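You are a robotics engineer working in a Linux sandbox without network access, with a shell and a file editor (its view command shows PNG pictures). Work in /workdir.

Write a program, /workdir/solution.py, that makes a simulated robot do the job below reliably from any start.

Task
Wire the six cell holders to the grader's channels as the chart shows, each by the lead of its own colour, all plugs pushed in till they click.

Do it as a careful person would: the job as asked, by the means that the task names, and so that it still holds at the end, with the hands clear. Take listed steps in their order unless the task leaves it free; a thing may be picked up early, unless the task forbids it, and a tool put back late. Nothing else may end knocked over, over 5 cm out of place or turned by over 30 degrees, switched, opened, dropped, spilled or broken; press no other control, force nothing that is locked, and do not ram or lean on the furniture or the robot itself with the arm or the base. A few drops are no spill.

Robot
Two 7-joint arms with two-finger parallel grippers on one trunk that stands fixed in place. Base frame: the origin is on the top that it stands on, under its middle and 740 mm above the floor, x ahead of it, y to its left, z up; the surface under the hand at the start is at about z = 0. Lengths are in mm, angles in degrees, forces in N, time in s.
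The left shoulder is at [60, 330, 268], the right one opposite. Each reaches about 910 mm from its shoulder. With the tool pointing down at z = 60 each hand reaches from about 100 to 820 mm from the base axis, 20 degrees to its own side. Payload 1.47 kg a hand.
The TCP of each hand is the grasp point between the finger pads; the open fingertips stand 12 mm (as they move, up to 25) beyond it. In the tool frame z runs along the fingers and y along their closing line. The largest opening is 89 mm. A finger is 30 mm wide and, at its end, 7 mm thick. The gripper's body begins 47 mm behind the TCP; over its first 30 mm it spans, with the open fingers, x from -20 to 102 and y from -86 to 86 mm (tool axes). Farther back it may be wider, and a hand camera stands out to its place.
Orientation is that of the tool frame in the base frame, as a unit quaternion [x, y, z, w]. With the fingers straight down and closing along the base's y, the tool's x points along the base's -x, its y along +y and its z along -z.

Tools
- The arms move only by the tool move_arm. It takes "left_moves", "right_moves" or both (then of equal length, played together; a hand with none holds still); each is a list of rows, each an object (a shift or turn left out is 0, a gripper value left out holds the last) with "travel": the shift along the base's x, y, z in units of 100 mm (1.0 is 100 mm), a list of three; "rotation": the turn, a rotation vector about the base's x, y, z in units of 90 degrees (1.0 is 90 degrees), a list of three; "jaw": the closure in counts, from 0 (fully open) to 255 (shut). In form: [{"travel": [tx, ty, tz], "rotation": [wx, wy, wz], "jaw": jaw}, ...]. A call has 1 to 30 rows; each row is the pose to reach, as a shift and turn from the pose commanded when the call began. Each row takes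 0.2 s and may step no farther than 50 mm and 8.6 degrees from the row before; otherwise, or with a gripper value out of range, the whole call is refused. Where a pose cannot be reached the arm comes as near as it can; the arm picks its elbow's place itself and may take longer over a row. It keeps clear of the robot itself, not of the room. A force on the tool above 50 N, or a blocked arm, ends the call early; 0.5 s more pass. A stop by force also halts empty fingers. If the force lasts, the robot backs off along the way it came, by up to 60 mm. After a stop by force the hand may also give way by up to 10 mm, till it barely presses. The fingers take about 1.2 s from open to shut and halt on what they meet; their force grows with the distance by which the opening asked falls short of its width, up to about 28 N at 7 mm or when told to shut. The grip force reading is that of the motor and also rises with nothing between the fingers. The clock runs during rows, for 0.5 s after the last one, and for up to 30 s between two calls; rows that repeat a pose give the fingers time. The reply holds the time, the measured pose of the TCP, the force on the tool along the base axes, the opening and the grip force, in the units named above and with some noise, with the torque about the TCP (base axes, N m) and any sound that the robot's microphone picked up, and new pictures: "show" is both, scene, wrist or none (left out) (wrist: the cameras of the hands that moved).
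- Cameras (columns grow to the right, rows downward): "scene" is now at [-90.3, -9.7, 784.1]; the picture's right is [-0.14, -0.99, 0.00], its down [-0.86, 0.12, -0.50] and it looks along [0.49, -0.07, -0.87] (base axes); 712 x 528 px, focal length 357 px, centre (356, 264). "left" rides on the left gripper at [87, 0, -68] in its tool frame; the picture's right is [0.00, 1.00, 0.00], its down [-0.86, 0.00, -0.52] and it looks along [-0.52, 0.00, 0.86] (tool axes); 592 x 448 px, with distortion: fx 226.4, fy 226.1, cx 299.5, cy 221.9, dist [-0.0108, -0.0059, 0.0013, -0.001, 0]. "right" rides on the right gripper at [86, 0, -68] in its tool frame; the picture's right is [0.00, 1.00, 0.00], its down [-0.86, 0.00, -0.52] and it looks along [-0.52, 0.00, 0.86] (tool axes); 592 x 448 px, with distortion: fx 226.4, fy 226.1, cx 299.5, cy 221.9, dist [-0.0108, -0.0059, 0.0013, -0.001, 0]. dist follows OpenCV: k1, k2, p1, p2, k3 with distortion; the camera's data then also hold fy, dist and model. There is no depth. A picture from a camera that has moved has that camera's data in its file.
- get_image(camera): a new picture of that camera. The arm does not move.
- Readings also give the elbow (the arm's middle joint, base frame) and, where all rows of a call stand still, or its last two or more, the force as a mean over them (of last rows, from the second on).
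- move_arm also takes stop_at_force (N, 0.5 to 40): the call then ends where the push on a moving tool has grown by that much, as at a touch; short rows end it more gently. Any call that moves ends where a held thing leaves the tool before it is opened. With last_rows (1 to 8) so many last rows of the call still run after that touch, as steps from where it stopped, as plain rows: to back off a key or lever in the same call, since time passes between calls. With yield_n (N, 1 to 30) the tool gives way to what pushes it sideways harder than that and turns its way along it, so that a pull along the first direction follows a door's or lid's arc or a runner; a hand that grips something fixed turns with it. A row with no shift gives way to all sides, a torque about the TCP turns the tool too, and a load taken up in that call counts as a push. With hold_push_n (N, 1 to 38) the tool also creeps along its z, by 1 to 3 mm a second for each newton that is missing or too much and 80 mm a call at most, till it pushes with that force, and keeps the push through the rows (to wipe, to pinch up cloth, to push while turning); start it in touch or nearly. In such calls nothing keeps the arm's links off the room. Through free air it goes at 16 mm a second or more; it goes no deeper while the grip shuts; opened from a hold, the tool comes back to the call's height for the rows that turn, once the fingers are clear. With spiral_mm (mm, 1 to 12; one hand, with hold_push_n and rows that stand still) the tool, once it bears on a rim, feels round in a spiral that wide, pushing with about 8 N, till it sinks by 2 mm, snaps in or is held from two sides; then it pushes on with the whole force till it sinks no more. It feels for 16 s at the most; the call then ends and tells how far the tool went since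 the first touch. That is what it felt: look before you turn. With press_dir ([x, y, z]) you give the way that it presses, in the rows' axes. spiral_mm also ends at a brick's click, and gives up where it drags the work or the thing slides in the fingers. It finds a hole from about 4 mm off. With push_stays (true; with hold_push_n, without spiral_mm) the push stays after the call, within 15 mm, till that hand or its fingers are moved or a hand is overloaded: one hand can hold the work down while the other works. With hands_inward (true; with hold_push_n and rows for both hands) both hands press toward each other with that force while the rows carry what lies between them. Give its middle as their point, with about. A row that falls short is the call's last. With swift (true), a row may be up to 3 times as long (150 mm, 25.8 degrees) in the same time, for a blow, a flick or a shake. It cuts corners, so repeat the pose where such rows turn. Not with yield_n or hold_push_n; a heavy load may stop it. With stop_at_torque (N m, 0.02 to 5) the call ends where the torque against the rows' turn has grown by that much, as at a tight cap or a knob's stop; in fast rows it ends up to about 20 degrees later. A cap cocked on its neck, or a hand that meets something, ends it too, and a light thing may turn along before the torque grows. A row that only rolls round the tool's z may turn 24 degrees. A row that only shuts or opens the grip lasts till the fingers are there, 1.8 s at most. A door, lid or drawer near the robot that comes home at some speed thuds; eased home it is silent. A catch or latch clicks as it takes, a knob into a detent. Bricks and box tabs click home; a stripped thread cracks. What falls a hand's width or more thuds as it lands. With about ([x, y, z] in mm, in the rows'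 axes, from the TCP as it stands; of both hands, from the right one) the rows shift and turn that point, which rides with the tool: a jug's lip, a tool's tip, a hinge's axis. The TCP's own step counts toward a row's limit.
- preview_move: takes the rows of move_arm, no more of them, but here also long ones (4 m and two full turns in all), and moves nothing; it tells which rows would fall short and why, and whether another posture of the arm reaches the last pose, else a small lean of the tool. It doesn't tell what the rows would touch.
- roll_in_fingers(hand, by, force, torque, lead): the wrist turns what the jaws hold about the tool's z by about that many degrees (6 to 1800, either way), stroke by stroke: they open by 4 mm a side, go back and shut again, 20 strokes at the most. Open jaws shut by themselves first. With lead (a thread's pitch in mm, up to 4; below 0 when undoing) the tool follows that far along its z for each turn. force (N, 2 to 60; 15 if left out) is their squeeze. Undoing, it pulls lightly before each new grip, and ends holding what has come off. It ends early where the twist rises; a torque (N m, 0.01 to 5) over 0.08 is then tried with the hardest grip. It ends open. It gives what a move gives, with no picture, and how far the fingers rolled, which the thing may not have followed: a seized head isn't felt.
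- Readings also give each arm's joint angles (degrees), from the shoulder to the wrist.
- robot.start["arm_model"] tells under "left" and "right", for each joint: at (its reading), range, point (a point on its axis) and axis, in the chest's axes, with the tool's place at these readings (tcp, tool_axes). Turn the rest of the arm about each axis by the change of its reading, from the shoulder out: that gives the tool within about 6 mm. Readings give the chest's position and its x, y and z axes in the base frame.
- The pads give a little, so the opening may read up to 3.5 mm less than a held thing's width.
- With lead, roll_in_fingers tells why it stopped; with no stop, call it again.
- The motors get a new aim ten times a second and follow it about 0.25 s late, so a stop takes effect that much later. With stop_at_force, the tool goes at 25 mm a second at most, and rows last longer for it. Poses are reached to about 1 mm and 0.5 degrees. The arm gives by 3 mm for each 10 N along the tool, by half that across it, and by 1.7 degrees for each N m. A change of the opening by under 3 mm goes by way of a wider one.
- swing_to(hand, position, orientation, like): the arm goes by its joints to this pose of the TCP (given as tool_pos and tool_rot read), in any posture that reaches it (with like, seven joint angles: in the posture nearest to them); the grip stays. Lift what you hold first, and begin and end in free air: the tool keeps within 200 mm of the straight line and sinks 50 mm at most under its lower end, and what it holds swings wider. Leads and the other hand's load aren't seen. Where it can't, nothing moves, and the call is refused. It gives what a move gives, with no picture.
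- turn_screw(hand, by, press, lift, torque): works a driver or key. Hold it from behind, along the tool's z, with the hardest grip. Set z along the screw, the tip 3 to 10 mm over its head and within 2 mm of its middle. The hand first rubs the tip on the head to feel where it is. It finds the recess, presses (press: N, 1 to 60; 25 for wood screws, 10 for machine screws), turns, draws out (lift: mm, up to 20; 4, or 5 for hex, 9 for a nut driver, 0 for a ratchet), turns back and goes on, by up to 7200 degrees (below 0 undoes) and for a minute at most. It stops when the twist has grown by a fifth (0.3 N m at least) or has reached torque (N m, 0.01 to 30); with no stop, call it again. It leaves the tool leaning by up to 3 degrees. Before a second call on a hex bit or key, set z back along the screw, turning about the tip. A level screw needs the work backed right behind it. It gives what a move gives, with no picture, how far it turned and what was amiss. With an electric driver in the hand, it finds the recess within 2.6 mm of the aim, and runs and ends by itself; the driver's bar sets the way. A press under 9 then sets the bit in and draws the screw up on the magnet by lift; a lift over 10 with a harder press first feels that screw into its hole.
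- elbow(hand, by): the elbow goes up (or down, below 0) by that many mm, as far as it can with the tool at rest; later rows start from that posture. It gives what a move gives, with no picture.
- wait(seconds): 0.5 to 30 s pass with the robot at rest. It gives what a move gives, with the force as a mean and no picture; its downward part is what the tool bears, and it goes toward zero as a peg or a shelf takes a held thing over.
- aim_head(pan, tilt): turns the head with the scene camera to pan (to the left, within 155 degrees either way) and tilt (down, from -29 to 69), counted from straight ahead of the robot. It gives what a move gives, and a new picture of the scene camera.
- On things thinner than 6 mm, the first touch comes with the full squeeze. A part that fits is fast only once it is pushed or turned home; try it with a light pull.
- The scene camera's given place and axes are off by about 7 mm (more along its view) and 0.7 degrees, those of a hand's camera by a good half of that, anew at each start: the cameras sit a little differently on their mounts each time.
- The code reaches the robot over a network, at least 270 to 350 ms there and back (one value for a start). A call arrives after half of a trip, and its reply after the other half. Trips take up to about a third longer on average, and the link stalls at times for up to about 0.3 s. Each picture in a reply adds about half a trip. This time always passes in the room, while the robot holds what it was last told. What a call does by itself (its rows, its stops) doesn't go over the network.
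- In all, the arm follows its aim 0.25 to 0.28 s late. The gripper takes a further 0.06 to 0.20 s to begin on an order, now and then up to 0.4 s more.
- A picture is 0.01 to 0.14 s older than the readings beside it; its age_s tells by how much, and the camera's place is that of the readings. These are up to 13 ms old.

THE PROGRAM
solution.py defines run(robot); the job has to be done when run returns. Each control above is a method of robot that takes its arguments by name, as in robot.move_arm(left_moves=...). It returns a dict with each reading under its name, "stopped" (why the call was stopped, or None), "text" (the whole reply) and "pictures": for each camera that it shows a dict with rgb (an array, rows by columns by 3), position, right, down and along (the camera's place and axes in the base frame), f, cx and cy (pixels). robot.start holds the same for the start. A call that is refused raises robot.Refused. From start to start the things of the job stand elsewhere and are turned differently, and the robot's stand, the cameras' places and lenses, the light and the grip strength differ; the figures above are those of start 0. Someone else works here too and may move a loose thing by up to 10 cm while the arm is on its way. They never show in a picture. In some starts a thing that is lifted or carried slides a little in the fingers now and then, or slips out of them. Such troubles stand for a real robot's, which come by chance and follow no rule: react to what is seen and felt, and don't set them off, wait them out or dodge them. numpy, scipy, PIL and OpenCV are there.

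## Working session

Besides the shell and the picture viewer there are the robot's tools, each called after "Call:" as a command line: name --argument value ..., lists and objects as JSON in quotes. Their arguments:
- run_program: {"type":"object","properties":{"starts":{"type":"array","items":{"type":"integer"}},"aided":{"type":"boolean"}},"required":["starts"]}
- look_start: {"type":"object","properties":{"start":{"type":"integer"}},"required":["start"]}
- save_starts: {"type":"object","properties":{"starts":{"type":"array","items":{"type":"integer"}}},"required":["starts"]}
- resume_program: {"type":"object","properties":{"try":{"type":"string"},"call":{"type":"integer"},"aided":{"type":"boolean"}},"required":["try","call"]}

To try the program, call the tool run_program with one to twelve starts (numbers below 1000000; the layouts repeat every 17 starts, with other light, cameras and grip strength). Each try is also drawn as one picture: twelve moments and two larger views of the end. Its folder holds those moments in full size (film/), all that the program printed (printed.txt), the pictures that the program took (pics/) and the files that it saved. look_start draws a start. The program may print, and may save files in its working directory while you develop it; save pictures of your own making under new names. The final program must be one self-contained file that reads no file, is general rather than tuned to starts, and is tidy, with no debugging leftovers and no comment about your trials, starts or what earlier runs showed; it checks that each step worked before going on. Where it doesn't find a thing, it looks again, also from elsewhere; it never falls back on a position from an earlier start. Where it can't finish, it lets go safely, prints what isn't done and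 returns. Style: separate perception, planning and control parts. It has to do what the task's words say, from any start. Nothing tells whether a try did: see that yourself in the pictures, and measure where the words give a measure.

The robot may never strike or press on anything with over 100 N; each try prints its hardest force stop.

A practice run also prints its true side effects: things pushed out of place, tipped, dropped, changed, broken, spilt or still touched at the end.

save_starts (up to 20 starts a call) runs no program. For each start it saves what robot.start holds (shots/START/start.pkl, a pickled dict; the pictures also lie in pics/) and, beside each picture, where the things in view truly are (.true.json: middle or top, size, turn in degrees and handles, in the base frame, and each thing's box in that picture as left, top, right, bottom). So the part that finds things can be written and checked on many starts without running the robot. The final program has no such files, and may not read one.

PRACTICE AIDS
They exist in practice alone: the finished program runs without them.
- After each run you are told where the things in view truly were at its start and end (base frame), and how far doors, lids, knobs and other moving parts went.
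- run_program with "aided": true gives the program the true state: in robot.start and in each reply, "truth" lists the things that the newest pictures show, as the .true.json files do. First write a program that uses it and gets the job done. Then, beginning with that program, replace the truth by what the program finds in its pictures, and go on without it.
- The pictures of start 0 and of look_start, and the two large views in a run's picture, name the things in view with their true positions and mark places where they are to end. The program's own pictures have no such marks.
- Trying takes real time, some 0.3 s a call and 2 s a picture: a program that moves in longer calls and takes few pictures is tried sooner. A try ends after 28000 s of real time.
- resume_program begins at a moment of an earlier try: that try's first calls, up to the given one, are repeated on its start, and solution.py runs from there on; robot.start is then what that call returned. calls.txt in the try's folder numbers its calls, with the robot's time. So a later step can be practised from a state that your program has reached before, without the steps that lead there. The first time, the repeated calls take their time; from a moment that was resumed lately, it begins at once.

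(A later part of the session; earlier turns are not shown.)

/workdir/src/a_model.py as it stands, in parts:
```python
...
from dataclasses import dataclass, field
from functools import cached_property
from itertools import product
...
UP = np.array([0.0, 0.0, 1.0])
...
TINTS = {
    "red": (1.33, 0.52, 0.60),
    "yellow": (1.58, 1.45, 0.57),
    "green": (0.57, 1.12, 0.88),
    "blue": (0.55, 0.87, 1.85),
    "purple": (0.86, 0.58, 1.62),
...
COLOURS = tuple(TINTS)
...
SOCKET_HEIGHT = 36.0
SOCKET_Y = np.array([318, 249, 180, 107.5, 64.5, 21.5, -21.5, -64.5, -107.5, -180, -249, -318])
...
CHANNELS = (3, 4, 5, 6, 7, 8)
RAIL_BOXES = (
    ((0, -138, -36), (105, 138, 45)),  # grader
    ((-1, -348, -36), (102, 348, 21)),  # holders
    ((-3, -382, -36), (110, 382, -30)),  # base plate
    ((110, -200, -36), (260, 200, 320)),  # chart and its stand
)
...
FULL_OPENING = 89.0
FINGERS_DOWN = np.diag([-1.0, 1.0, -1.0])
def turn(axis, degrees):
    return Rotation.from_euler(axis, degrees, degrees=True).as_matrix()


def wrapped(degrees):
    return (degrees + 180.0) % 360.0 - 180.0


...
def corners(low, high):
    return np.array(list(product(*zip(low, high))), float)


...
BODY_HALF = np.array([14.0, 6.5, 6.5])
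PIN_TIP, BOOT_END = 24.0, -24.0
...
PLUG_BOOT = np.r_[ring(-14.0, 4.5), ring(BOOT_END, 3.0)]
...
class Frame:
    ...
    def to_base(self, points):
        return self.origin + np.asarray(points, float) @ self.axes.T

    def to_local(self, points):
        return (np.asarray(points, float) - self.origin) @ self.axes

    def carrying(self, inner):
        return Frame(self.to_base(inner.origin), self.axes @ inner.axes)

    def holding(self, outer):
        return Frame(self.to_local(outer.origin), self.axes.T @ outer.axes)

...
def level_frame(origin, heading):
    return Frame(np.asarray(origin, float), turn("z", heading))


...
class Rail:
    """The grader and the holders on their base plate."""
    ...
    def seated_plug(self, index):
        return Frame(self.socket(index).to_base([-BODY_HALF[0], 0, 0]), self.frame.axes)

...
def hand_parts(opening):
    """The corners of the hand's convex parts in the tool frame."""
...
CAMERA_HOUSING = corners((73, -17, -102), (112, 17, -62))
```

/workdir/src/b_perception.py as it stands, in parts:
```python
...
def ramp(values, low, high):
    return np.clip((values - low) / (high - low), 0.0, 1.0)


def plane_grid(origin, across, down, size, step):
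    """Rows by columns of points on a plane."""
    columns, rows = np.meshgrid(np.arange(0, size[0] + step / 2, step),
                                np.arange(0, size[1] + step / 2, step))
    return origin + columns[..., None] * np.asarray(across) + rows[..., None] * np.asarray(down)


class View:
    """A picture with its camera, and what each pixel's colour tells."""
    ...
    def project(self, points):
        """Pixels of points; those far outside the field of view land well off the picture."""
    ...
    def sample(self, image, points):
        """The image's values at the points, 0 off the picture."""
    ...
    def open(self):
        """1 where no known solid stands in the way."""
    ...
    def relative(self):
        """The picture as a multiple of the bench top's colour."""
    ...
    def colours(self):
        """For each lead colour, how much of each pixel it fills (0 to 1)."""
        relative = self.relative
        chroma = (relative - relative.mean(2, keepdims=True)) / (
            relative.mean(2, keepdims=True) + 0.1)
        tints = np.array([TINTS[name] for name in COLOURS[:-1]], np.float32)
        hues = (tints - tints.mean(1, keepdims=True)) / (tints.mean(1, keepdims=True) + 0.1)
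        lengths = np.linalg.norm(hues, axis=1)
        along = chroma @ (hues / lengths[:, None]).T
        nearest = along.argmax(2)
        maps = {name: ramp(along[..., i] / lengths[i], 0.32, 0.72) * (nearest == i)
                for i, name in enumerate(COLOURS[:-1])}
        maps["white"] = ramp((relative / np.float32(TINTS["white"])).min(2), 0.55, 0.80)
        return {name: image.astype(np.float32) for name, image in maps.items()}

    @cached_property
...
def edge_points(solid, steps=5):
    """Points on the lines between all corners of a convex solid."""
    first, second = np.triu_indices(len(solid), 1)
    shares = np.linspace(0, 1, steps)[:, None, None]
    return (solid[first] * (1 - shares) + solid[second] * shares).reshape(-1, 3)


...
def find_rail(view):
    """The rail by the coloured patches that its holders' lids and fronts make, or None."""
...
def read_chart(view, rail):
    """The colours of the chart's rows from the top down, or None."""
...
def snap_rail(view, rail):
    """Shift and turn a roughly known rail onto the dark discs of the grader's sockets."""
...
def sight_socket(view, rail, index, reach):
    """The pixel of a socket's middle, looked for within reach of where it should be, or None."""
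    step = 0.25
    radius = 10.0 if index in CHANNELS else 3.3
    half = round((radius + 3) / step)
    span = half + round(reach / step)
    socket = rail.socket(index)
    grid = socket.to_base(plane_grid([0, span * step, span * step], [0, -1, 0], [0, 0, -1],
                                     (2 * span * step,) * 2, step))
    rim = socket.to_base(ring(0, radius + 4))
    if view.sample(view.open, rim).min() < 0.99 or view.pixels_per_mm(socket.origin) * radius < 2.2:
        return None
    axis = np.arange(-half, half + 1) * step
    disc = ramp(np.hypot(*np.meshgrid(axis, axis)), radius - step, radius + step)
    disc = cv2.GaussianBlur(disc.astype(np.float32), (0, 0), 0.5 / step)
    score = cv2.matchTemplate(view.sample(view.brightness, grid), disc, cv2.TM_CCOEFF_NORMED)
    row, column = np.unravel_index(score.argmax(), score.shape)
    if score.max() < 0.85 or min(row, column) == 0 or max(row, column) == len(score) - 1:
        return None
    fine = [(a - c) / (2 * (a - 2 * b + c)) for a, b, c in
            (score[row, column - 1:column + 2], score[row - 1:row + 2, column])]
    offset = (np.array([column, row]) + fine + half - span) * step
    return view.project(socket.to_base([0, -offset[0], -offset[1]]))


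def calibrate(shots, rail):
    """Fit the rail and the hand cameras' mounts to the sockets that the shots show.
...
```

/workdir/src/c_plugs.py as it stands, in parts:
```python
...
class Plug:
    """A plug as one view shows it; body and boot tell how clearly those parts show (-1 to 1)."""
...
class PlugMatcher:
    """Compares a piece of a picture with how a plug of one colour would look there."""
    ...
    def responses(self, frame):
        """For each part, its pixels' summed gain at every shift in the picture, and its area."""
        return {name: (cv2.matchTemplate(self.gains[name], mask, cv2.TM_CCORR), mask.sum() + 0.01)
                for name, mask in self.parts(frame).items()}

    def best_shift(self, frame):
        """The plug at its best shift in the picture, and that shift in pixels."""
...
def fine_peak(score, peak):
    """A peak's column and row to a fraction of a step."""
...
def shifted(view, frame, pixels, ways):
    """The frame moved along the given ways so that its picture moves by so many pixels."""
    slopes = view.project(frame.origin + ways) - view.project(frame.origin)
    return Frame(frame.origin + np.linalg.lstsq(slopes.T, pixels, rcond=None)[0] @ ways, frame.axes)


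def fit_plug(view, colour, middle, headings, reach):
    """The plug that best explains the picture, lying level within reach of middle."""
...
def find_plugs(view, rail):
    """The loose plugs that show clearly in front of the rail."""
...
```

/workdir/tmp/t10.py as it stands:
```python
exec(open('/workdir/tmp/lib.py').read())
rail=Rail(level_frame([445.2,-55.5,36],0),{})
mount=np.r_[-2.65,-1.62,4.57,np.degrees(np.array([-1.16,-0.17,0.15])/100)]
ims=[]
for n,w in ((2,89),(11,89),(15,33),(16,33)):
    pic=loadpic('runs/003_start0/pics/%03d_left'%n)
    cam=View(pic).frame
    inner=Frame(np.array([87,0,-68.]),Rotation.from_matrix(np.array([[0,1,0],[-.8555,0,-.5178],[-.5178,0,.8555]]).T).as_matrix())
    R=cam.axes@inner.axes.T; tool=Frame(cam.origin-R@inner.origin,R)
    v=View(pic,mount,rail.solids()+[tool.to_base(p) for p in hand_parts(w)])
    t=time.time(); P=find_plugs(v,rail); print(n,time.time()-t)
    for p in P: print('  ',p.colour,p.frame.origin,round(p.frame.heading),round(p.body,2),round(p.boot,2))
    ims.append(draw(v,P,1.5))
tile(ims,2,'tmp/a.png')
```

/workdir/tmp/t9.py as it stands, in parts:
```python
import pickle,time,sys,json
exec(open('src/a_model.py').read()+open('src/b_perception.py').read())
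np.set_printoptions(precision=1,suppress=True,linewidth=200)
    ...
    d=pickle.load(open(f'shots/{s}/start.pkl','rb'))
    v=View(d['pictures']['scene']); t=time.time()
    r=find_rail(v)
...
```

View /workdir/tmp/a.png

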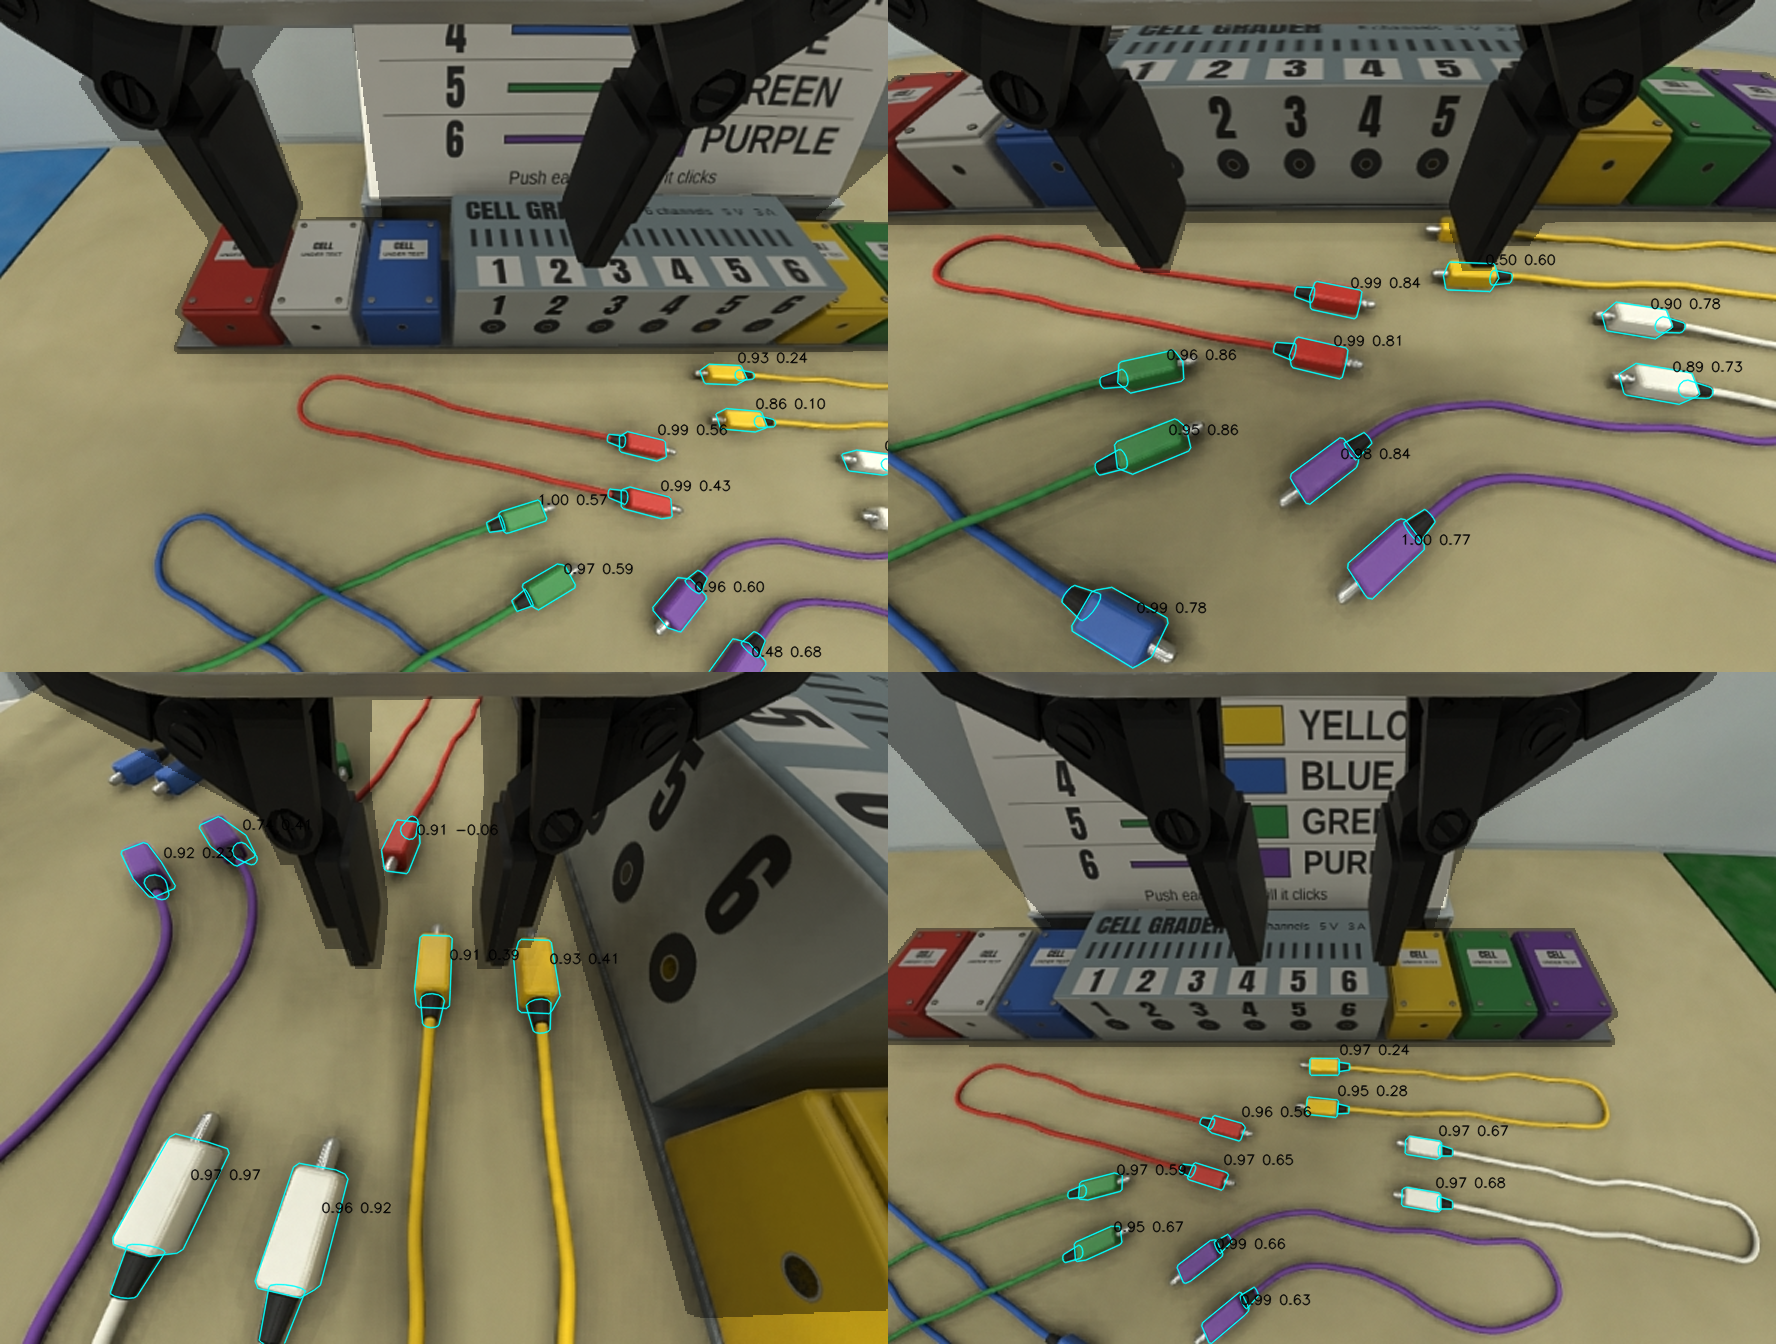

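```bash
cd /workdir; python - <<'E'
s=open('src/b_perception.py').read()
old=s[s.index("        relative = self.relative\n        chroma"):s.index("        maps[\"white\"]")]
new='''        relative = self.relative
        level = relative.mean(2)
        tints = np.array([TINTS[name] for name in COLOURS[:-1]], np.float32)
        hues = tints - tints.mean(1, keepdims=True)
        lengths = np.linalg.norm(hues, axis=1)
        along = (relative - level[..., None]) @ (hues / lengths[:, None]).T
        nearest = along.argmax(2)
        maps = {}
        for i, name in enumerate(COLOURS[:-1]):
            amount = along[..., i] / lengths[i]
            purity = amount * (tints[i].mean() + 0.1) / (level + 0.1)
            maps[name] = np.minimum(ramp(purity, 0.32, 0.72), ramp(amount, 0.12, 0.40)) * (nearest == i)
'''
s=s.replace(old,new)
old=s[s.index("    fine = [(a - c)"):s.index("    return view.project(socket.to_base([0, -offset[0]")]
s=s.replace(old,"    offset = (fine_peak(score, (row, column)) + half - span) * step\n")
open('src/b_perception.py','w').write(s)
E
cat >> src/c_plugs.py <<'E'


def find_plug_again(view, plug):
    """The same plug in a nearer view, or None if it is no longer there."""
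    seen = fit_plug(view, plug.colour, plug.frame.origin, np.arange(0, 360, 15), 10)
    return seen if seen.clear else None


def find_held_plug(view, colour, expected):
    """The plug between the fingers, which may have sunk or tipped in them, or None."""
    matcher = PlugMatcher(view, colour, expected.origin, 9)
    fits = []
    for tip in np.arange(-24, 25, 3):
        plug, pixels = matcher.best_shift(Frame(expected.origin, expected.axes @ turn("y", tip)))
        fits.append((plug.score - 0.03 * tip * tip, plug, pixels))
    _, plug, pixels = max(fits, key=lambda fit: fit[0])
    plug.frame = shifted(view, plug.frame, pixels, expected.axes.T[2:])
    return plug if plug.clear else None


def socket_gap(view, rail, index, colour):
    """How far the plug in a socket stands out from its home, or None if none shows there."""
    home = rail.seated_plug(index)
    matcher = PlugMatcher(view, colour, home.origin, 0)
    gaps = np.arange(-3, 10.1, 0.5)
    fits = [matcher.responses(Frame(home.to_base([-gap, 0, 0]), home.axes)) for gap in gaps]
    body, boot = (np.array([fit[name][0][1].max() / fit[name][1] for fit in fits])
                  for name in ("top", "boot"))
    best = (body + boot).argmax()
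    return gaps[best] if Plug(colour, home, body[best], boot[best], 0).clear else None


def socket_shows(view, rail, index):
    return view.sample(view.open, rail.seated_plug(index).to_base(PLUG_BOOT)).min() > 0.99


# ---- cables in the way ---------------------------------------------------------------


def strangers(view, plug):
    """How much of each pixel other things than this plug and its own tail fill."""
    own = np.zeros(view.rgb.shape[:2], np.uint8)
    for part in (corners((-15, -8, -7), (15, 8, 8)), corners((-45, -5, -5), (26, 5, 4))):
        pixels = view.project(plug.frame.to_base(part)).round().astype(np.int32)
        cv2.fillConvexPoly(own, cv2.convexHull(pixels), 1)
    colours = view.colours
    others = np.max([colours[name] for name in COLOURS if name not in (plug.colour, "white")], 0)
    return np.where(own > 0, others, view.any_colour) * view.open


def cables_near(view, plug):
    """Whether a cable lies where the fingers come down, and whether one lies across the plug."""
    image = strangers(view, plug)
    along = np.arange(-24, 15, 1.0)

    def filled(sideways, height):
        points = np.array(list(product(along, sideways, [height])))
        return (view.sample(image, plug.frame.to_base(points)) > 0.5).sum() / len(sideways)

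    beside = max(filled(np.arange(9, 22) * sign, -4.5) for sign in (1, -1)) > 0.6
    across = min(filled(np.array([9.5, 10.5, 11.5]) * sign, 5.0) for sign in (1, -1)) > 1.5
    return beside or across, across
E
cat > src/d_planning.py <<'E'


# ======================================================================================
# Planning
# ======================================================================================

SIDES = {"left": 1, "right": -1}
CAMERA_IN_TOOL = np.array([87.0, 0.0, -68.0])
REACH = (190.0, 700.0)  # from the shoulder, seen from above
CRUISE_HEIGHT = 130.0
CARRY_HEIGHT = 85.0
HOVER = 50.0
GRIP_BEHIND_MIDDLE = 5.0
STAGING_DISTANCE = 105.0


def tool_pose(position, yaw=0.0, pitch=0.0, roll=0.0):
    """With all angles 0 the fingers point down and the camera looks ahead."""
    lean = Rotation.from_euler("ZYX", [yaw, -pitch, roll], degrees=True).as_matrix()
    return Frame(np.asarray(position, float), lean @ FINGERS_DOWN)


def tool_angles(pose, side):
    """Yaw, pitch and roll; the yaw is counted the way that this arm's wrist can turn."""
    yaw, tilt, roll = Rotation.from_matrix(pose.axes @ FINGERS_DOWN).as_euler("ZYX", degrees=True)
    middle = 115.0 * SIDES[side]
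    return np.array([middle + wrapped(yaw - middle), -tilt, roll])


def viewpoint(camera, yaw=0.0, pitch=0.0):
    """The tool pose that puts the hand's camera at a place."""
    axes = tool_pose(camera, yaw, pitch).axes
    return Frame(np.asarray(camera, float) - axes @ CAMERA_IN_TOOL, axes)


def moved(pose, shift):
    return Frame(pose.origin + shift, pose.axes)


def at_height(pose, height):
    return Frame(np.r_[pose.origin[:2], height], pose.axes)


def parking_pose(side):
    return tool_pose([290, 470 * SIDES[side], 320], 25 * SIDES[side])


def calibration_poses(rail, side):
    """Views of the sockets from several sides; the first allows for a roughly known rail."""
    sign = SIDES[side]
    views = (((-190, 0, 165), 0, 10), ((-135, 40, 110), 0, 0), ((-180, 90, 85), 0, 28),
             ((-110, -75, 150), 55, 0), ((-120, 40, 165), 25, -14), ((-135, 240, 110), 0, 5))
    return [viewpoint(rail.frame.to_base(np.multiply(camera, [1, sign, 1])),
                      rail.frame.heading + sign * yaw, pitch) for camera, yaw, pitch in views]


def overview_pose(rail, side, y):
    y = SIDES[side] * np.clip(SIDES[side] * y, -150, 330)
    return viewpoint([rail.frame.origin[0] - 205, y, 330], pitch=-7)


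def inspection_pose(rail, indices):
    middle = np.mean([rail.socket(index).origin for index in indices], 0)
    return viewpoint(middle + rail.frame.axes @ [-105, 0, 160], rail.frame.heading)


def pose_for(plug_frame, hold):
    """The tool pose that brings a plug, held so in the tool frame, to a frame."""
    axes = plug_frame.axes @ hold.axes.T
    return Frame(plug_frame.origin - axes @ hold.origin, axes)


@dataclass
class Grasp:
    side: str
    pose: Frame
    hold: Frame
    opening: float
    roll: float
    backward: bool

    @property
    def cost(self):
        return 2.0 * abs(self.roll) + 15.0 * self.backward


@dataclass
class Task:
    plug: Plug
    grasp: Grasp
    socket: int
    cost: float


class Planner:
    """Chooses grasps and sockets that the arms can reach without touching anything else."""

    def __init__(self, rail, shoulders):
        self.rail, self.shoulders = rail, shoulders

    def distance(self, point):
        """How far a point lies in front of the sockets."""
        return -self.rail.frame.to_local(point)[0]

    def stretch(self, side, pose):
        return np.linalg.norm((pose.to_base([0, 0, -240]) - self.shoulders[side])[:2])

    def reaches(self, side, pose):
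        yaw = SIDES[side] * tool_angles(pose, side)[0]
        return REACH[0] < self.stretch(side, pose) < REACH[1] and -25 < yaw < 270

    def clearance(self, pose, opening, plugs):
        """The least distance from the hand to the rail and to the plugs at the given frames."""
        points = pose.to_base(hand_points(round(opening)))
        boxes = [(self.rail.frame, *box) for box in RAIL_BOXES]
        boxes += [(frame, (BOOT_END, -6.5, -6.5), (PIN_TIP - 4, 6.5, 6.5)) for frame in plugs
                  if np.linalg.norm(frame.origin - pose.origin) < 110]
        return min(np.linalg.norm(np.maximum(np.maximum(low - local, local - high), 0), axis=1).min()
                   for frame, low, high in boxes for local in [frame.to_local(points)])

    def grasp_at(self, side, plug, backward, roll, opening, tip_gap):
        """The fingers astride the plug's body, their tips so far above the bench."""
        rolled = plug.frame.axes @ turn("x", roll)
        raised = BODY_HALF[2] * (np.cos(np.radians(roll)) + abs(np.sin(np.radians(roll))) - 1)
        frame = Frame(plug.frame.origin + 0.8 * raised * UP, rolled)
        pose = Frame(frame.to_base([-GRIP_BEHIND_MIDDLE, 0, 0]),
                     rolled @ turn("z", 180 * backward) @ FINGERS_DOWN)
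        lowest = pose.to_base(hand_points(round(opening)))[:, 2].min()
        pose = moved(pose, rolled[:, 2] * (self.rail.bench_z + tip_gap - lowest) / rolled[2, 2])
        return Grasp(side, pose, pose.holding(frame), opening, roll, backward)

    def grasp(self, side, plug, backward, obstacles, tip_gap=2.0):
        """The most upright grasp that has room, or None."""
        for roll in (0, 0.1, 7, -7, 13, -13, 18, -18, 23, -23, 28, -28, 33, -33):
            grasp = self.grasp_at(side, plug, backward, roll, 20.0 if roll else 28.0,
                                  tip_gap if abs(roll) < 10 else 1.3)
            if not self.reaches(side, grasp.pose):
                continue
            if all(self.clearance(moved(grasp.pose, rise * UP), grasp.opening, obstacles) > 2.0
                   for rise in (0, 15, 30)):
                return grasp
        return None

    def tasks(self, plugs, open_sockets, seated, penalties):
        """All ways to go on, the best first: plugs near the rail come before those behind them."""
        tasks = []
        for plug, penalty in zip(plugs, penalties):
            others = [other for other in plugs if other is not plug]
            obstacles = [other.frame for other in others] + seated
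            for side, backward in product(SIDES, (False, True)):
                grasp = self.grasp(side, plug, backward, obstacles)
                for socket in open_sockets[plug.colour] if grasp else ():
                    pose = pose_for(self.rail.seated_plug(socket), grasp.hold)
                    stretch = max(self.stretch(side, pose), self.stretch(side, grasp.pose))
                    cost = (self.distance(plug.frame.origin) + penalty + 0.3 * grasp.cost
                            + 0.3 * max(stretch - 600, 0) + 80 * self.buried(socket, others)
                            + 25 * self.crosses(plug, socket, open_sockets[plug.colour]))
                    if self.reaches(side, pose):
                        tasks.append(Task(plug, grasp, socket, cost))
                    else:
                        tasks.append(Task(plug, grasp, None, cost + 100))
        return sorted(tasks, key=lambda task: task.cost)

    def buried(self, socket, plugs):
        """How many plugs lie where a cable from this socket will come down."""
        places = [self.rail.socket(socket).to_local(plug.frame.origin) for plug in plugs]
        return sum(ramp(abs(y), 45, 20) * ramp(-x, 150, 110) for x, y, _ in places)

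    def crosses(self, plug, socket, sockets):
        """Whether the lead's other end would have to pass under this one."""
        toward_pin = self.rail.frame.axes[:, 1] @ plug.frame.axes[:, 0]
        return any((SOCKET_Y[socket] - SOCKET_Y[other]) * toward_pin > 0 for other in sockets)

    def staging_pose(self, socket, hold):
        home = pose_for(self.rail.seated_plug(socket), hold)
        return at_height(moved(home, -(STAGING_DISTANCE - 20) * self.rail.frame.axes[:, 0]),
                         CARRY_HEIGHT)

    def resting_place(self, side, hold, near, crowding):
        """A frame on the bench where the held plug has room, as near as may be to a point."""
        best = (np.inf, None)
        for distance, y in product(np.arange(100, 261, 15.0), np.arange(-330, 331, 15.0)):
            origin = self.rail.frame.to_base([-distance, y, BODY_HALF[2] - SOCKET_HEIGHT])
            frame = Frame(origin, self.rail.frame.axes)
            cost = np.linalg.norm((origin - near)[:2]) + 3000 * crowding(frame)
            if cost < best[0] and self.reaches(side, pose_for(frame, hold)):
                best = (cost, frame)
        return best[1]


@cache
def hand_points(opening):
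    return np.concatenate([edge_points(part, 7) for part in hand_parts(opening) + [CAMERA_HOUSING]])
E
cat > src/e_control.py <<'E'


# ======================================================================================
# Control
# ======================================================================================


class Rig:
    """The robot, its newest readings and the sounds heard so far."""

    def __init__(self, robot):
        self.robot = robot
        self.readings = dict(robot.start)
        self.sounds = []

    def call(self, control, **arguments):
        reply = getattr(self.robot, control)(**arguments)
        self.readings.update(reply)
        if reply.get("heard"):
            self.sounds.append(str(reply["heard"]))
        return reply

    def shoulder(self, side):
        start = self.robot.start
        chest = Frame(np.array(start["chest position"]), np.array(start["chest axes"]).T)
        return chest.to_base(start["arm_model"][side]["point"][0])


class Hand:
    """One arm with its gripper and camera. Moves are reckoned from the measured pose."""

    def __init__(self, rig, side):
        self.rig, self.side = rig, side
        self.mount = np.zeros(6)

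    def reading(self, name):
        return self.rig.readings[f"{self.side}_{name}"]

    @property
    def pose(self):
        return Frame(np.array(self.reading("tool_pos"), float),
                     Rotation.from_quat(self.reading("tool_rot")).as_matrix())

    @property
    def opening(self):
        return float(self.reading("width"))

    def solids(self):
        return [self.pose.to_base(part) for part in hand_parts(self.opening)]

    def send(self, rows, **options):
        return self.rig.call("move_arm", **{f"{self.side}_moves": rows}, **options)

    def row(self, start, pose, opening):
        twist = Rotation.from_matrix(pose.axes @ start.axes.T).as_rotvec(degrees=True)
        row = {"travel": ((pose.origin - start.origin) / 100).tolist(),
               "rotation": (twist / 90).tolist()}
        if opening is not None:
            row["jaw"] = jaw_counts(opening)
        return row

    def steps(self, poses, stride):
        """Poses along straight lines through the given ones, each within a row of the last."""
        states = [np.r_[pose.origin, tool_angles(pose, self.side)] for pose in (self.pose, *poses)]
        for start, end in zip(states, states[1:]):
            change = end - start
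            count = int(max(np.linalg.norm(change[:3]) / stride, np.abs(change[3:]).sum() / 7.5)) + 1
            for state in np.linspace(start, end, count + 1)[1:]:
                yield tool_pose(state[:3], *state[3:])

    def move(self, *poses, opening=None, stride=40.0, show="none", **options):
        """Go through the poses; the reply of the last call tells whether something stopped it."""
        steps = list(self.steps(poses, stride)) + [poses[-1]] * (show != "none")
        for batch in np.array_split(np.arange(len(steps)), len(steps) // 23 + 1):
            start = self.pose
            reply = self.send([self.row(start, steps[i], opening) for i in batch],
                              show=show if batch[-1] == len(steps) - 1 else "none", **options)
            if reply["stopped"]:
                break
        return reply

    def miss(self, pose):
        """The distance to a pose, counting a degree as a millimetre."""
        twist = Rotation.from_matrix(pose.axes @ self.pose.axes.T).magnitude()
        return max(np.linalg.norm(pose.origin - self.pose.origin), np.degrees(twist))

    def settle(self, pose, tolerance):
        """Correct what the last move left over; tells whether the pose was reached."""
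        for _ in range(2):
            if self.miss(pose) < tolerance:
                return True
            self.move(pose, stride=15.0)
        return self.miss(pose) < 2 * tolerance + 1

    def travel(self, pose, height=CRUISE_HEIGHT, **options):
        """Go to a pose, keeping at least at this height on the way across."""
        rise = [at_height(self.pose, height)] if self.pose.origin[2] < height - 2 else []
        over = [at_height(pose, height)] if pose.origin[2] < height - 2 else []
        return self.move(*rise, *over, pose, **options)

    def picture_from(self, pose, **options):
        reply = self.travel(pose, show="wrist", **options)
        return reply["pictures"].get(self.side) or self.picture()

    def picture(self):
        return self.send([{}], show="wrist")["pictures"][self.side]

    def set_fingers(self, opening):
        self.send([{"jaw": jaw_counts(opening)}])

    def push(self, way, force, **options):
        """Press along a way with a force, feeling for a hole if the options ask for it."""
        return self.send([{}] * 15, hold_push_n=force, press_dir=way.tolist(), **options)


def jaw_counts(opening):
    return int(round(255 * (1 - opening / FULL_OPENING)))
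E
cat > src/f_job.py <<'E'


# ======================================================================================
# The job
# ======================================================================================

PLUG_WIDTHS = (11.0, 14.8)
HEAD_AIMS = ((-5, 55), (-18, 48), (8, 48), (-5, 66))
MOST_ROUNDS = 60


class GiveUp(Exception):
    pass


class Job:
    def __init__(self, robot):
        self.rig = Rig(robot)
        self.hands = {side: Hand(self.rig, side) for side in SIDES}
        self.hand = None
        self.rail = self.planner = self.overview = None
        self.wanted = {}
        self.seated = set()
        self.plugs = []
        self.setbacks = []

    # ---- getting to know the bench ----

    def survey(self):
        for hand in self.hands.values():
            hand.travel(parking_pose(hand.side), opening=FULL_OPENING)
        rail, chart = self.read_bench()
        self.wanted = {**rail.holder_colours, **dict(zip(CHANNELS, chart))}
        self.rail = self.locate_sockets(rail)
        self.planner = Planner(self.rail, {side: self.rig.shoulder(side) for side in SIDES})

    def read_bench(self):
        for pan, tilt in HEAD_AIMS:
            view = View(self.rig.call("aim_head", pan=pan, tilt=tilt)["pictures"]["scene"])
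            rail = find_rail(view)
            chart = rail and read_chart(view, rail)
            if chart:
                return rail, chart
        raise GiveUp("the holders or the chart could not be made out")

    def locate_sockets(self, rail):
        shots = []
        for side in SIDES:
            hand = self.use(side)
            for number in range(len(calibration_poses(rail, side))):
                picture = hand.picture_from(calibration_poses(rail, side)[number])
                shots.append((side, picture, hand.solids()))
                if len(shots) == 1:
                    rail = snap_rail(View(picture), rail) or rail
        rail, mounts, agreeing = calibrate(shots, rail)
        log("calibrated", rail.frame.origin, rail.frame.heading, mounts, agreeing, rail.offsets.T)
        if min(agreeing.values()) < 10:
            raise GiveUp("the sockets could not be made out")
        for side, mount in mounts.items():
            self.hands[side].mount = mount
        return rail

    def use(self, side):
        """The hand of this side, once the other one is out of its way."""
        if self.hand and self.hand.side != side:
            self.hand.travel(parking_pose(self.hand.side), height=200)
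        self.hand = self.hands[side]
        return self.hand

    def view(self, picture):
        return View(picture, self.hand.mount, self.rail.solids() + self.hand.solids())

    def open_sockets(self):
        return {colour: [index for index, wanted in self.wanted.items()
                         if wanted == colour and index not in self.seated] for colour in COLOURS}

    def seated_frames(self):
        return [self.rail.seated_plug(index) for index in self.seated]

    # ---- wiring ----

    def wire(self):
        for _ in range(MOST_ROUNDS):
            if len(self.seated) == len(self.wanted):
                self.inspect()
                if len(self.seated) == len(self.wanted):
                    return
            task = self.next_task()
            log("task", task.plug.colour, task.plug.frame.origin, task.plug.frame.heading, task.grasp.side,
                task.grasp.backward, task.grasp.roll, "socket", task.socket, "cost", task.cost)
            if not self.carry_out(task):
                self.setbacks.append(task.plug)
        raise GiveUp("too many attempts were needed")

    def next_task(self):
        middle = np.mean([plug.frame.origin[1] for plug in self.plugs] or [self.rail.frame.origin[1]])
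        for side, y in ((self.hand.side, middle), ("left", 200), ("right", -300), ("left", 0)):
            hand = self.use(side)
            self.overview = self.view(hand.picture_from(overview_pose(self.rail, side, y),
                                                        opening=FULL_OPENING))
            self.plugs = self.loose_plugs(self.overview)
            penalties = [self.penalty(plug) for plug in self.plugs]
            log("plugs", [(p.colour, *p.frame.origin[:2].round().tolist(), round(p.frame.heading), q) for p, q in zip(self.plugs, penalties)])
            tasks = self.planner.tasks(self.plugs, self.open_sockets(), self.seated_frames(), penalties)
            if tasks:
                return tasks[0]
        raise GiveUp("no plug that can be taken is to be seen")

    def loose_plugs(self, view):
        hidden = [frame.to_base(corners((-15, -8, -8), (14, 8, 8))) for frame in self.seated_frames()]
        return find_plugs(View(view.picture, self.hand.mount, view.solids + hidden), self.rail)

    def penalty(self, plug):
        beside, across = cables_near(self.overview, plug)
        failures = sum(other.colour == plug.colour
                       and np.linalg.norm(other.frame.origin - plug.frame.origin) < 20
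                       for other in self.setbacks)
        return 30 * beside + 100 * across + 100 * failures

    def carry_out(self, task):
        hand = self.use(task.grasp.side)
        hold = self.pick(task)
        if hold is None:
            return False
        if task.socket is not None:
            hold = self.bring(task.plug.colour, hold, task.socket)
            if hold is not None and self.insert(hold, task.socket):
                self.seated.add(task.socket)
                return True
        self.put_down(hold or task.grasp.hold)
        return False

    def pick(self, task):
        """Take a last look at the plug and grip it; gives how it is held, or None."""
        hand, grasp = self.hand, task.grasp
        hover = moved(grasp.pose, HOVER * UP)
        view = self.view(hand.picture_from(hover, opening=grasp.opening))
        plug = find_plug_again(view, task.plug)
        if plug is None:
            log("plug gone")
            return None
        beside, across = cables_near(view, plug)
        obstacles = [other.frame for other in self.plugs if other is not task.plug]
        grasp = self.planner.grasp(hand.side, plug, grasp.backward, obstacles + self.seated_frames(),
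                                   tip_gap=4.8 if beside else 2.0)
        log("close look", plug.frame.origin, plug.frame.heading, plug.body, plug.boot, beside, across)
        if grasp is None:
            return None
        above = moved(grasp.pose, 18 * UP)
        hand.move(moved(grasp.pose, HOVER * UP), above, opening=grasp.opening, stride=20)
        if not hand.settle(above, 1.0):
            return None
        hand.move(grasp.pose, stride=5, stop_at_force=6)
        hold = hand.pose.holding(grasp.pose.carrying(grasp.hold))
        if hold.origin[2] > grasp.hold.origin[2] + 3:
            log("blocked", hand.pose.origin - grasp.pose.origin)
            return None
        hand.set_fingers(0)
        log("gripped", hand.opening, hand.pose.origin - grasp.pose.origin, hold.origin)
        if not PLUG_WIDTHS[0] < hand.opening < PLUG_WIDTHS[1]:
            hand.set_fingers(grasp.opening + 4)
            return None
        return Frame(hold.origin * [1, 0, 1], grasp.hold.axes)

    def bring(self, colour, hold, socket):
        """Carry the plug before its socket; gives how it is held there, or None."""
        hand = self.hand
        picture = hand.picture_from(self.planner.staging_pose(socket, hold), height=CARRY_HEIGHT, stride=25)
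        if hand.opening < PLUG_WIDTHS[0]:
            log("lost", hand.opening)
            return None
        plug = find_held_plug(View(picture, hand.mount), colour, hand.pose.carrying(hold))
        if plug is None:
            log("held plug not seen", hand.opening)
            return None
        seen = hand.pose.holding(plug.frame)
        log("held", hand.opening, seen.origin - hold.origin, Rotation.from_matrix(seen.axes @ hold.axes.T).as_rotvec(degrees=True), plug.body, plug.boot)
        return Frame(seen.origin, hold.axes)

    def insert(self, hold, socket):
        """Push the plug home and let go of it; tells whether it clicked."""
        hand = self.hand
        inward = self.rail.frame.axes[:, 0]
        home = pose_for(self.rail.seated_plug(socket), hold)
        before = moved(home, -15 * inward)
        hand.move(at_height(moved(before, -5 * inward), CARRY_HEIGHT), before, stride=15)
        hand.settle(before, 0.6)
        heard = len(self.rig.sounds)
        reply = hand.push(inward, 20, spiral_mm=4)
        short = (home.origin - hand.pose.origin) @ inward
        log("pushed", hand.pose.origin - home.origin, self.rig.sounds[heard:], reply["stopped"], hand.opening)
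        if short < 3 and any("snap" in sound for sound in self.rig.sounds[heard:]):
            hand.set_fingers(28)
            hand.move(moved(hand.pose, 25 * UP), stride=10)
            return True
        hand.move(moved(hand.pose, -20 * inward), stride=5)
        return False

    def put_down(self, hold):
        hand = self.hand
        if hand.opening > 3:
            def crowding(frame):
                zone = frame.to_base(plane_grid([35, 35, -4], [0, -1, 0], [-1, 0, 0], (70, 80), 2.5))
                return (self.overview.sample(self.overview.any_colour, zone)
                        + 0.1 * (1 - self.overview.sample(self.overview.open, zone))).mean()
            near = hand.pose.origin * [1, 0.5, 1]
            pose = pose_for(self.planner.resting_place(hand.side, hold, near, crowding), hold)
            hand.travel(moved(pose, 15 * UP), height=CARRY_HEIGHT, stride=25)
            hand.move(pose, stride=5, stop_at_force=4)
        hand.set_fingers(28)

    def inspect(self):
        for indices in np.reshape(range(len(SOCKET_Y)), (-1, 3)):
            pose = inspection_pose(self.rail, indices)
            hand = self.use("left" if pose.origin[1] > 0 else "right")
            view = self.view(hand.picture_from(pose, opening=FULL_OPENING))
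            for index in indices:
                gap = socket_gap(view, self.rail, index, self.wanted[index])
                log("inspect", index, gap, socket_shows(view, self.rail, index))
                if gap is None or gap > 2.5:
                    self.seated.discard(index)

    def finish(self):
        if self.hand:
            self.hand.travel(parking_pose(self.hand.side), height=200)


def run(robot):
    job = Job(robot)
    try:
        job.survey()
        job.wire()
    except (GiveUp, robot.Refused) as reason:
        print("Not finished:", reason)
    job.finish()
E
sed -i 's/from functools import cached_property/from functools import cache, cached_property/' src/a_model.py
cat > dev/wrap.py <<'E'


# ---------------- development wrapper ----------------
import pickle as _pickle, time as _time, traceback as _tb
np.set_printoptions(precision=1, suppress=True, linewidth=220)
_CALLS = []
def log(*a):
    print('[%d]' % len(_CALLS), *[round(x, 2) if isinstance(x, (float, np.floating)) else x for x in a], flush=True)
def _strip(r):
    r = dict(r)
    r['pictures'] = {k: {a: b for a, b in v.items() if a != 'rgb'} for k, v in r.get('pictures', {}).items()}
    return r
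class _Tap:
    def __init__(s, robot):
        s.r = robot; s.start = robot.start; s.Refused = robot.Refused
    def __getattr__(s, name):
        def f(**kw):
            r = getattr(s.r, name)(**kw)
            _CALLS.append((name, kw, _strip(r)))
            if r.get('heard') and 'hold_push_n' not in kw: log('HEARD', r['heard'])
            if r.get('stopped') and 'hold_push_n' not in kw: log('STOPPED', r['stopped'])
            return r
        return f
_run = globals().get('dev_run', run)
def run(robot):
    t = _time.time()
    try:
        _run(_Tap(robot))
    except Exception:
        print(_tb.format_exc())
    finally:
        _pickle.dump((_strip(robot.start), _CALLS), open('log.pkl', 'wb'))
        print('real', round(_time.time() - t), 'cpu', round(_time.process_time()), 'calls', len(_CALLS), 'clock', _CALLS[-1][2].get('clock') if _CALLS else 0)
E
cat > dev/build.sh <<'E'
#!/bin/sh
# build.sh [extra.py]: development build of solution.py
cd /workdir
cat src/[a-z]_*.py $1 dev/wrap.py > solution.py && python -c "import ast;ast.parse(open('solution.py').read())" && wc -l solution.py
E
chmod +x dev/build.sh; dev/build.sh; python tmp/t10.py | tail -11
cat > tmp/t11.py <<'E'
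exec(open('/workdir/tmp/lib.py').read())
rail=Rail(level_frame([445.2,-55.5,36],0),{})
pl=Planner(rail,{'left':np.array([60,330,268.]),'right':np.array([60,-330,268.])})
for y in (-140,-300):
  for d in (15,20,25,29,35,45,55,65,75):
    p=Plug('yellow',level_frame([445.2-d,y,6.5],90),1,1,1)
    t=time.time();g=pl.grasp('right',p,True,[])
    print(y,d,g and (g.roll,g.hold.origin,g.pose.origin),round(time.time()-t,3))
for p in calibration_poses(rail,'left'): print(p.origin,tool_angles(p,'left'),pl.clearance(p,89,[]),p.to_base(hand_points(89))[:,2].min())
E
python tmp/t11.py
```

```text
1206 solution.py
16 1.103071689605713
   purple [263.1 -50.9   6.5] 126 0.99 0.74
   purple [231.2 -74.1   6.5] 126 0.99 0.7
   red [319.8 -47.4   6.5] -105 0.97 0.7
   green [273.1  27.7   6.5] -66 0.95 0.7
   white [ 303.1 -218.8    6.5] 81 0.97 0.68
   white [ 342.  -226.4    6.5] 81 0.97 0.67
   green [311.7  38.5   6.5] -75 0.97 0.64
   red [358.3 -56.9   6.5] -105 0.97 0.61
   yellow [ 377.  -139.8    6.5] 84 0.95 0.55
   yellow [ 415.8 -142.     6.5] 90 0.97 0.5
-140 15 None 0.015
-140 20 (-28, array([ 5., -0., 26.]), array([ 413. , -145. ,   31.3])) 0.012
-140 25 (-23, array([ 5. , -0. , 24.7]), array([ 410.5, -145. ,   30.9])) 0.011
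-140 29 (-23, array([ 5. , -0. , 24.7]), array([ 406.5, -145. ,   30.9])) 0.011
-140 35 (-18, array([ 5. , -0. , 23.6]), array([ 402.9, -145. ,   30.3])) 0.01
-140 45 (-13, array([ 5. , -0. , 22.4]), array([ 395.2, -145. ,   29.4])) 0.008
-140 55 (-13, array([ 5. , -0. , 22.4]), array([ 385.2, -145. ,   29.4])) 0.008
-140 65 (0.1, array([ 5. , -0. , 20.4]), array([ 380.2, -145. ,   26.9])) 0.003
-140 75 (0, array([ 5. , -0. , 20.1]), array([ 370.2, -145. ,   26.6])) 0.003
-300 15 None 0.013
-300 20 (-28, array([ 5., -0., 26.]), array([ 413. , -305. ,   31.3])) 0.012
-300 25 (-13, array([ 5. , -0. , 22.4]), array([ 415.2, -305. ,   29.4])) 0.007
-300 29 (-13, array([ 5. , -0. , 22.4]), array([ 411.2, -305. ,   29.4])) 0.007
-300 35 (-7, array([ 5. ,  0. , 21.9]), array([ 407.5, -305. ,   28.8])) 0.005
-300 45 (-7, array([ 5. ,  0. , 21.9]), array([ 397.5, -305. ,   28.8])) 0.005
-300 55 (0, array([ 5. , -0. , 20.1]), array([ 390.2, -305. ,   26.6])) 0.002
-300 65 (0, array([ 5. , -0. , 20.1]), array([ 380.2, -305. ,   26.6])) 0.002
-300 75 (0, array([ 5. , -0. , 20.1]), array([ 370.2, -305. ,   26.6])) 0.002
[352.7 -55.5 149.1] [ 0. 10.  0.] 95.73849541347498 134.50541960436922
[397.2 -15.5  78. ] [ 0. -0.  0.] 33.0 65.7840909090909
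[373.9  34.5 101.8] [ 0. 28.  0.] 54.99324644115271 83.97550867977543
[385.1 -59.2 118. ] [55. -0.  0.] 26.474634702944098 105.7840909090909
[386.8  13.2 114. ] [ 25. -14.  -0.] 31.439967442423452 98.49081287858094
[402.8 184.5  85.8] [0. 5. 0.] 31.116765939267594 72.36455013885829
```

Call:
run_program --starts '[0]' --aided true

```text
start 0: the program ran to its end; ended at 1718 s after 648 calls; force stops 0; side effects: none; picture: runs/009_start0/film.png
truly, at the start (base frame, mm): red lead middle [374.0, 93.0, 3.0]; red plug middle [319.0, -47.0, 7.0], turned 90.0 degrees; red plug middle [358.0, -56.0, 7.0], turned 74.0 degrees; white lead middle [295.0, -369.0, 3.0]; white plug middle [303.0, -219.0, 7.0], turned 101.0 degrees; white plug middle [342.0, -226.0, 7.0], turned 47.0 degrees; blue lead middle [249.0, 168.0, 3.0]; blue plug middle [171.0, 39.0, 7.0], turned 90.0 degrees; blue plug middle [208.0, 24.0, 7.0], turned 94.0 degrees; yellow lead middle [387.0, -288.0, 3.0]; yellow plug middle [376.0, -139.0, 7.0], turned 86.0 degrees; yellow plug middle [416.0, -141.0, 7.0], turned 41.0 degrees; green lead middle [235.0, 170.0, 4.0]; green plug middle [273.0, 28.0, 7.0], turned -65.0 degrees; green plug middle [311.0, 40.0, 7.0], turned 54.0 degrees; purple lead middle [261.0, -199.0, 3.0]
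truly, at the end (base frame, mm): red lead middle [395.0, 109.0, 13.0]; red plug middle [431.0, 10.0, 36.0], turned -50.0 degrees; red plug middle [431.0, 263.0, 36.0], turned -61.0 degrees; white lead middle [234.0, 118.0, 6.0]; white plug middle [348.0, 99.0, 7.0], turned -148.0 degrees; white plug middle [310.0, 195.0, 8.0], turned -70.0 degrees; blue lead middle [235.0, -27.0, 12.0]; blue plug middle [269.0, -148.0, 12.0], turned -27.0 degrees; blue plug middle [215.0, -25.0, 7.0], turned 170.0 degrees; yellow lead middle [283.0, -148.0, 20.0]; yellow plug middle [351.0, -44.0, 11.0], turned -158.0 degrees; yellow plug middle [430.0, -235.0, 35.0], turned -4.0 degrees; green lead middle [262.0, -151.0, 4.0]; green plug middle [197.0, -63.0, 7.0], turned -130.0 degrees; green plug middle [91.0, -219.0, 7.0], turned 126.0 degrees; purple lead middle [296.0, -157.0, 26.0]
4 True False
[613] gripped 13.4 [ 0.3  0.2 -0.5] [-4.8 -0.2 22.2]
[614] held plug not seen 13.4
[616] STOPPED stopped in row 4 (left hand): the force on the tool changed by as much as was asked; the commanded pose now lies on the row's line, as far along as the tool got
[618] plugs [('white', 348.0, 98.0, -36, np.int64(400)), ('white', 347.0, 51.0, -12, np.int64(200)), ('purple', 325.0, -114.0, 18, np.int64(330)), ('green', 200.0, -60.0, -138, np.int64(130)), ('blue', 217.0, -28.0, 174, np.int64(130)), ('blue', 271.0, -151.0, -30, np.int64(230)), ('yellow', 353.0, -44.0, 24, np.int64(0)), ('purple', 241.0, -143.0, 180, np.int64(130))]
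[618] task white [346.9  51.4   6.9] -12.0 left False 0 socket 1 cost 298.55
[619] close look [347.6  51.5   6.9] -6.0 0.94 0.48 False False
[623] gripped 13.2 [ 0.3 -1.1  0.2] [-4.7  1.2 20. ]
[624] held plug not seen 13.2
[626] STOPPED stopped in row 4 (left hand): the force on the tool changed by as much as was asked; the commanded pose now lies on the row's line, as far along as the tool got
[628] plugs [('white', 348.0, 99.0, -39, np.int64(400)), ('white', 312.0, 195.0, 15, np.int64(300)), ('purple', 325.0, -114.0, 18, np.int64(330)), ('green', 200.0, -60.0, -138, np.int64(130)), ('blue', 217.0, -28.0, 174, np.int64(130)), ('yellow', 353.0, -44.0, 24, np.int64(0)), ('blue', 271.0, -150.0, -30, np.int64(230))]
[628] task green [200.2 -59.7   6.9] -138.0 right False -23 socket 10 cost 414.09
[630] close look [199.9 -59.2   6.9] -147.0 0.77 0.83 True True
[633] STOPPED stopped in row 4 (right hand): the force on the tool changed by as much as was asked; the commanded pose now lies on the row's line, as far along as the tool got
[634] gripped 0.0 [1.4 0.8 3.3] [-6.8  1.2 26.5]
[637] plugs [('purple', 323.0, -114.0, 18, np.int64(330)), ('blue', 217.0, -24.0, 174, np.int64(130)), ('white', 348.0, 98.0, -39, np.int64(400)), ('white', 311.0, 195.0, 21, np.int64(300)), ('blue', 272.0, -152.0, -21, np.int64(230)), ('green', 196.0, -56.0, -147, np.int64(230)), ('yellow', 354.0, -44.0, 30, np.int64(0)), ('yellow', 248.0, -183.0, -75, np.int64(30))]
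[637] task blue [216.6 -23.9   6.9] 174.0 left False 28 socket 6 cost 431.09
[640] close look [215.7 -23.5   6.9] 171.0 0.89 0.7 True False
[645] STOPPED stopped in row 1 (left hand): the held thing left the tool; the commanded pose is now the measured one
[645] gripped 0.0 [2.  1.1 4.5] [-5.4 -0.5 26.2]
Not finished: too many attempts were needed
real 3760 cpu 156 calls 648 clock 1717.7
```

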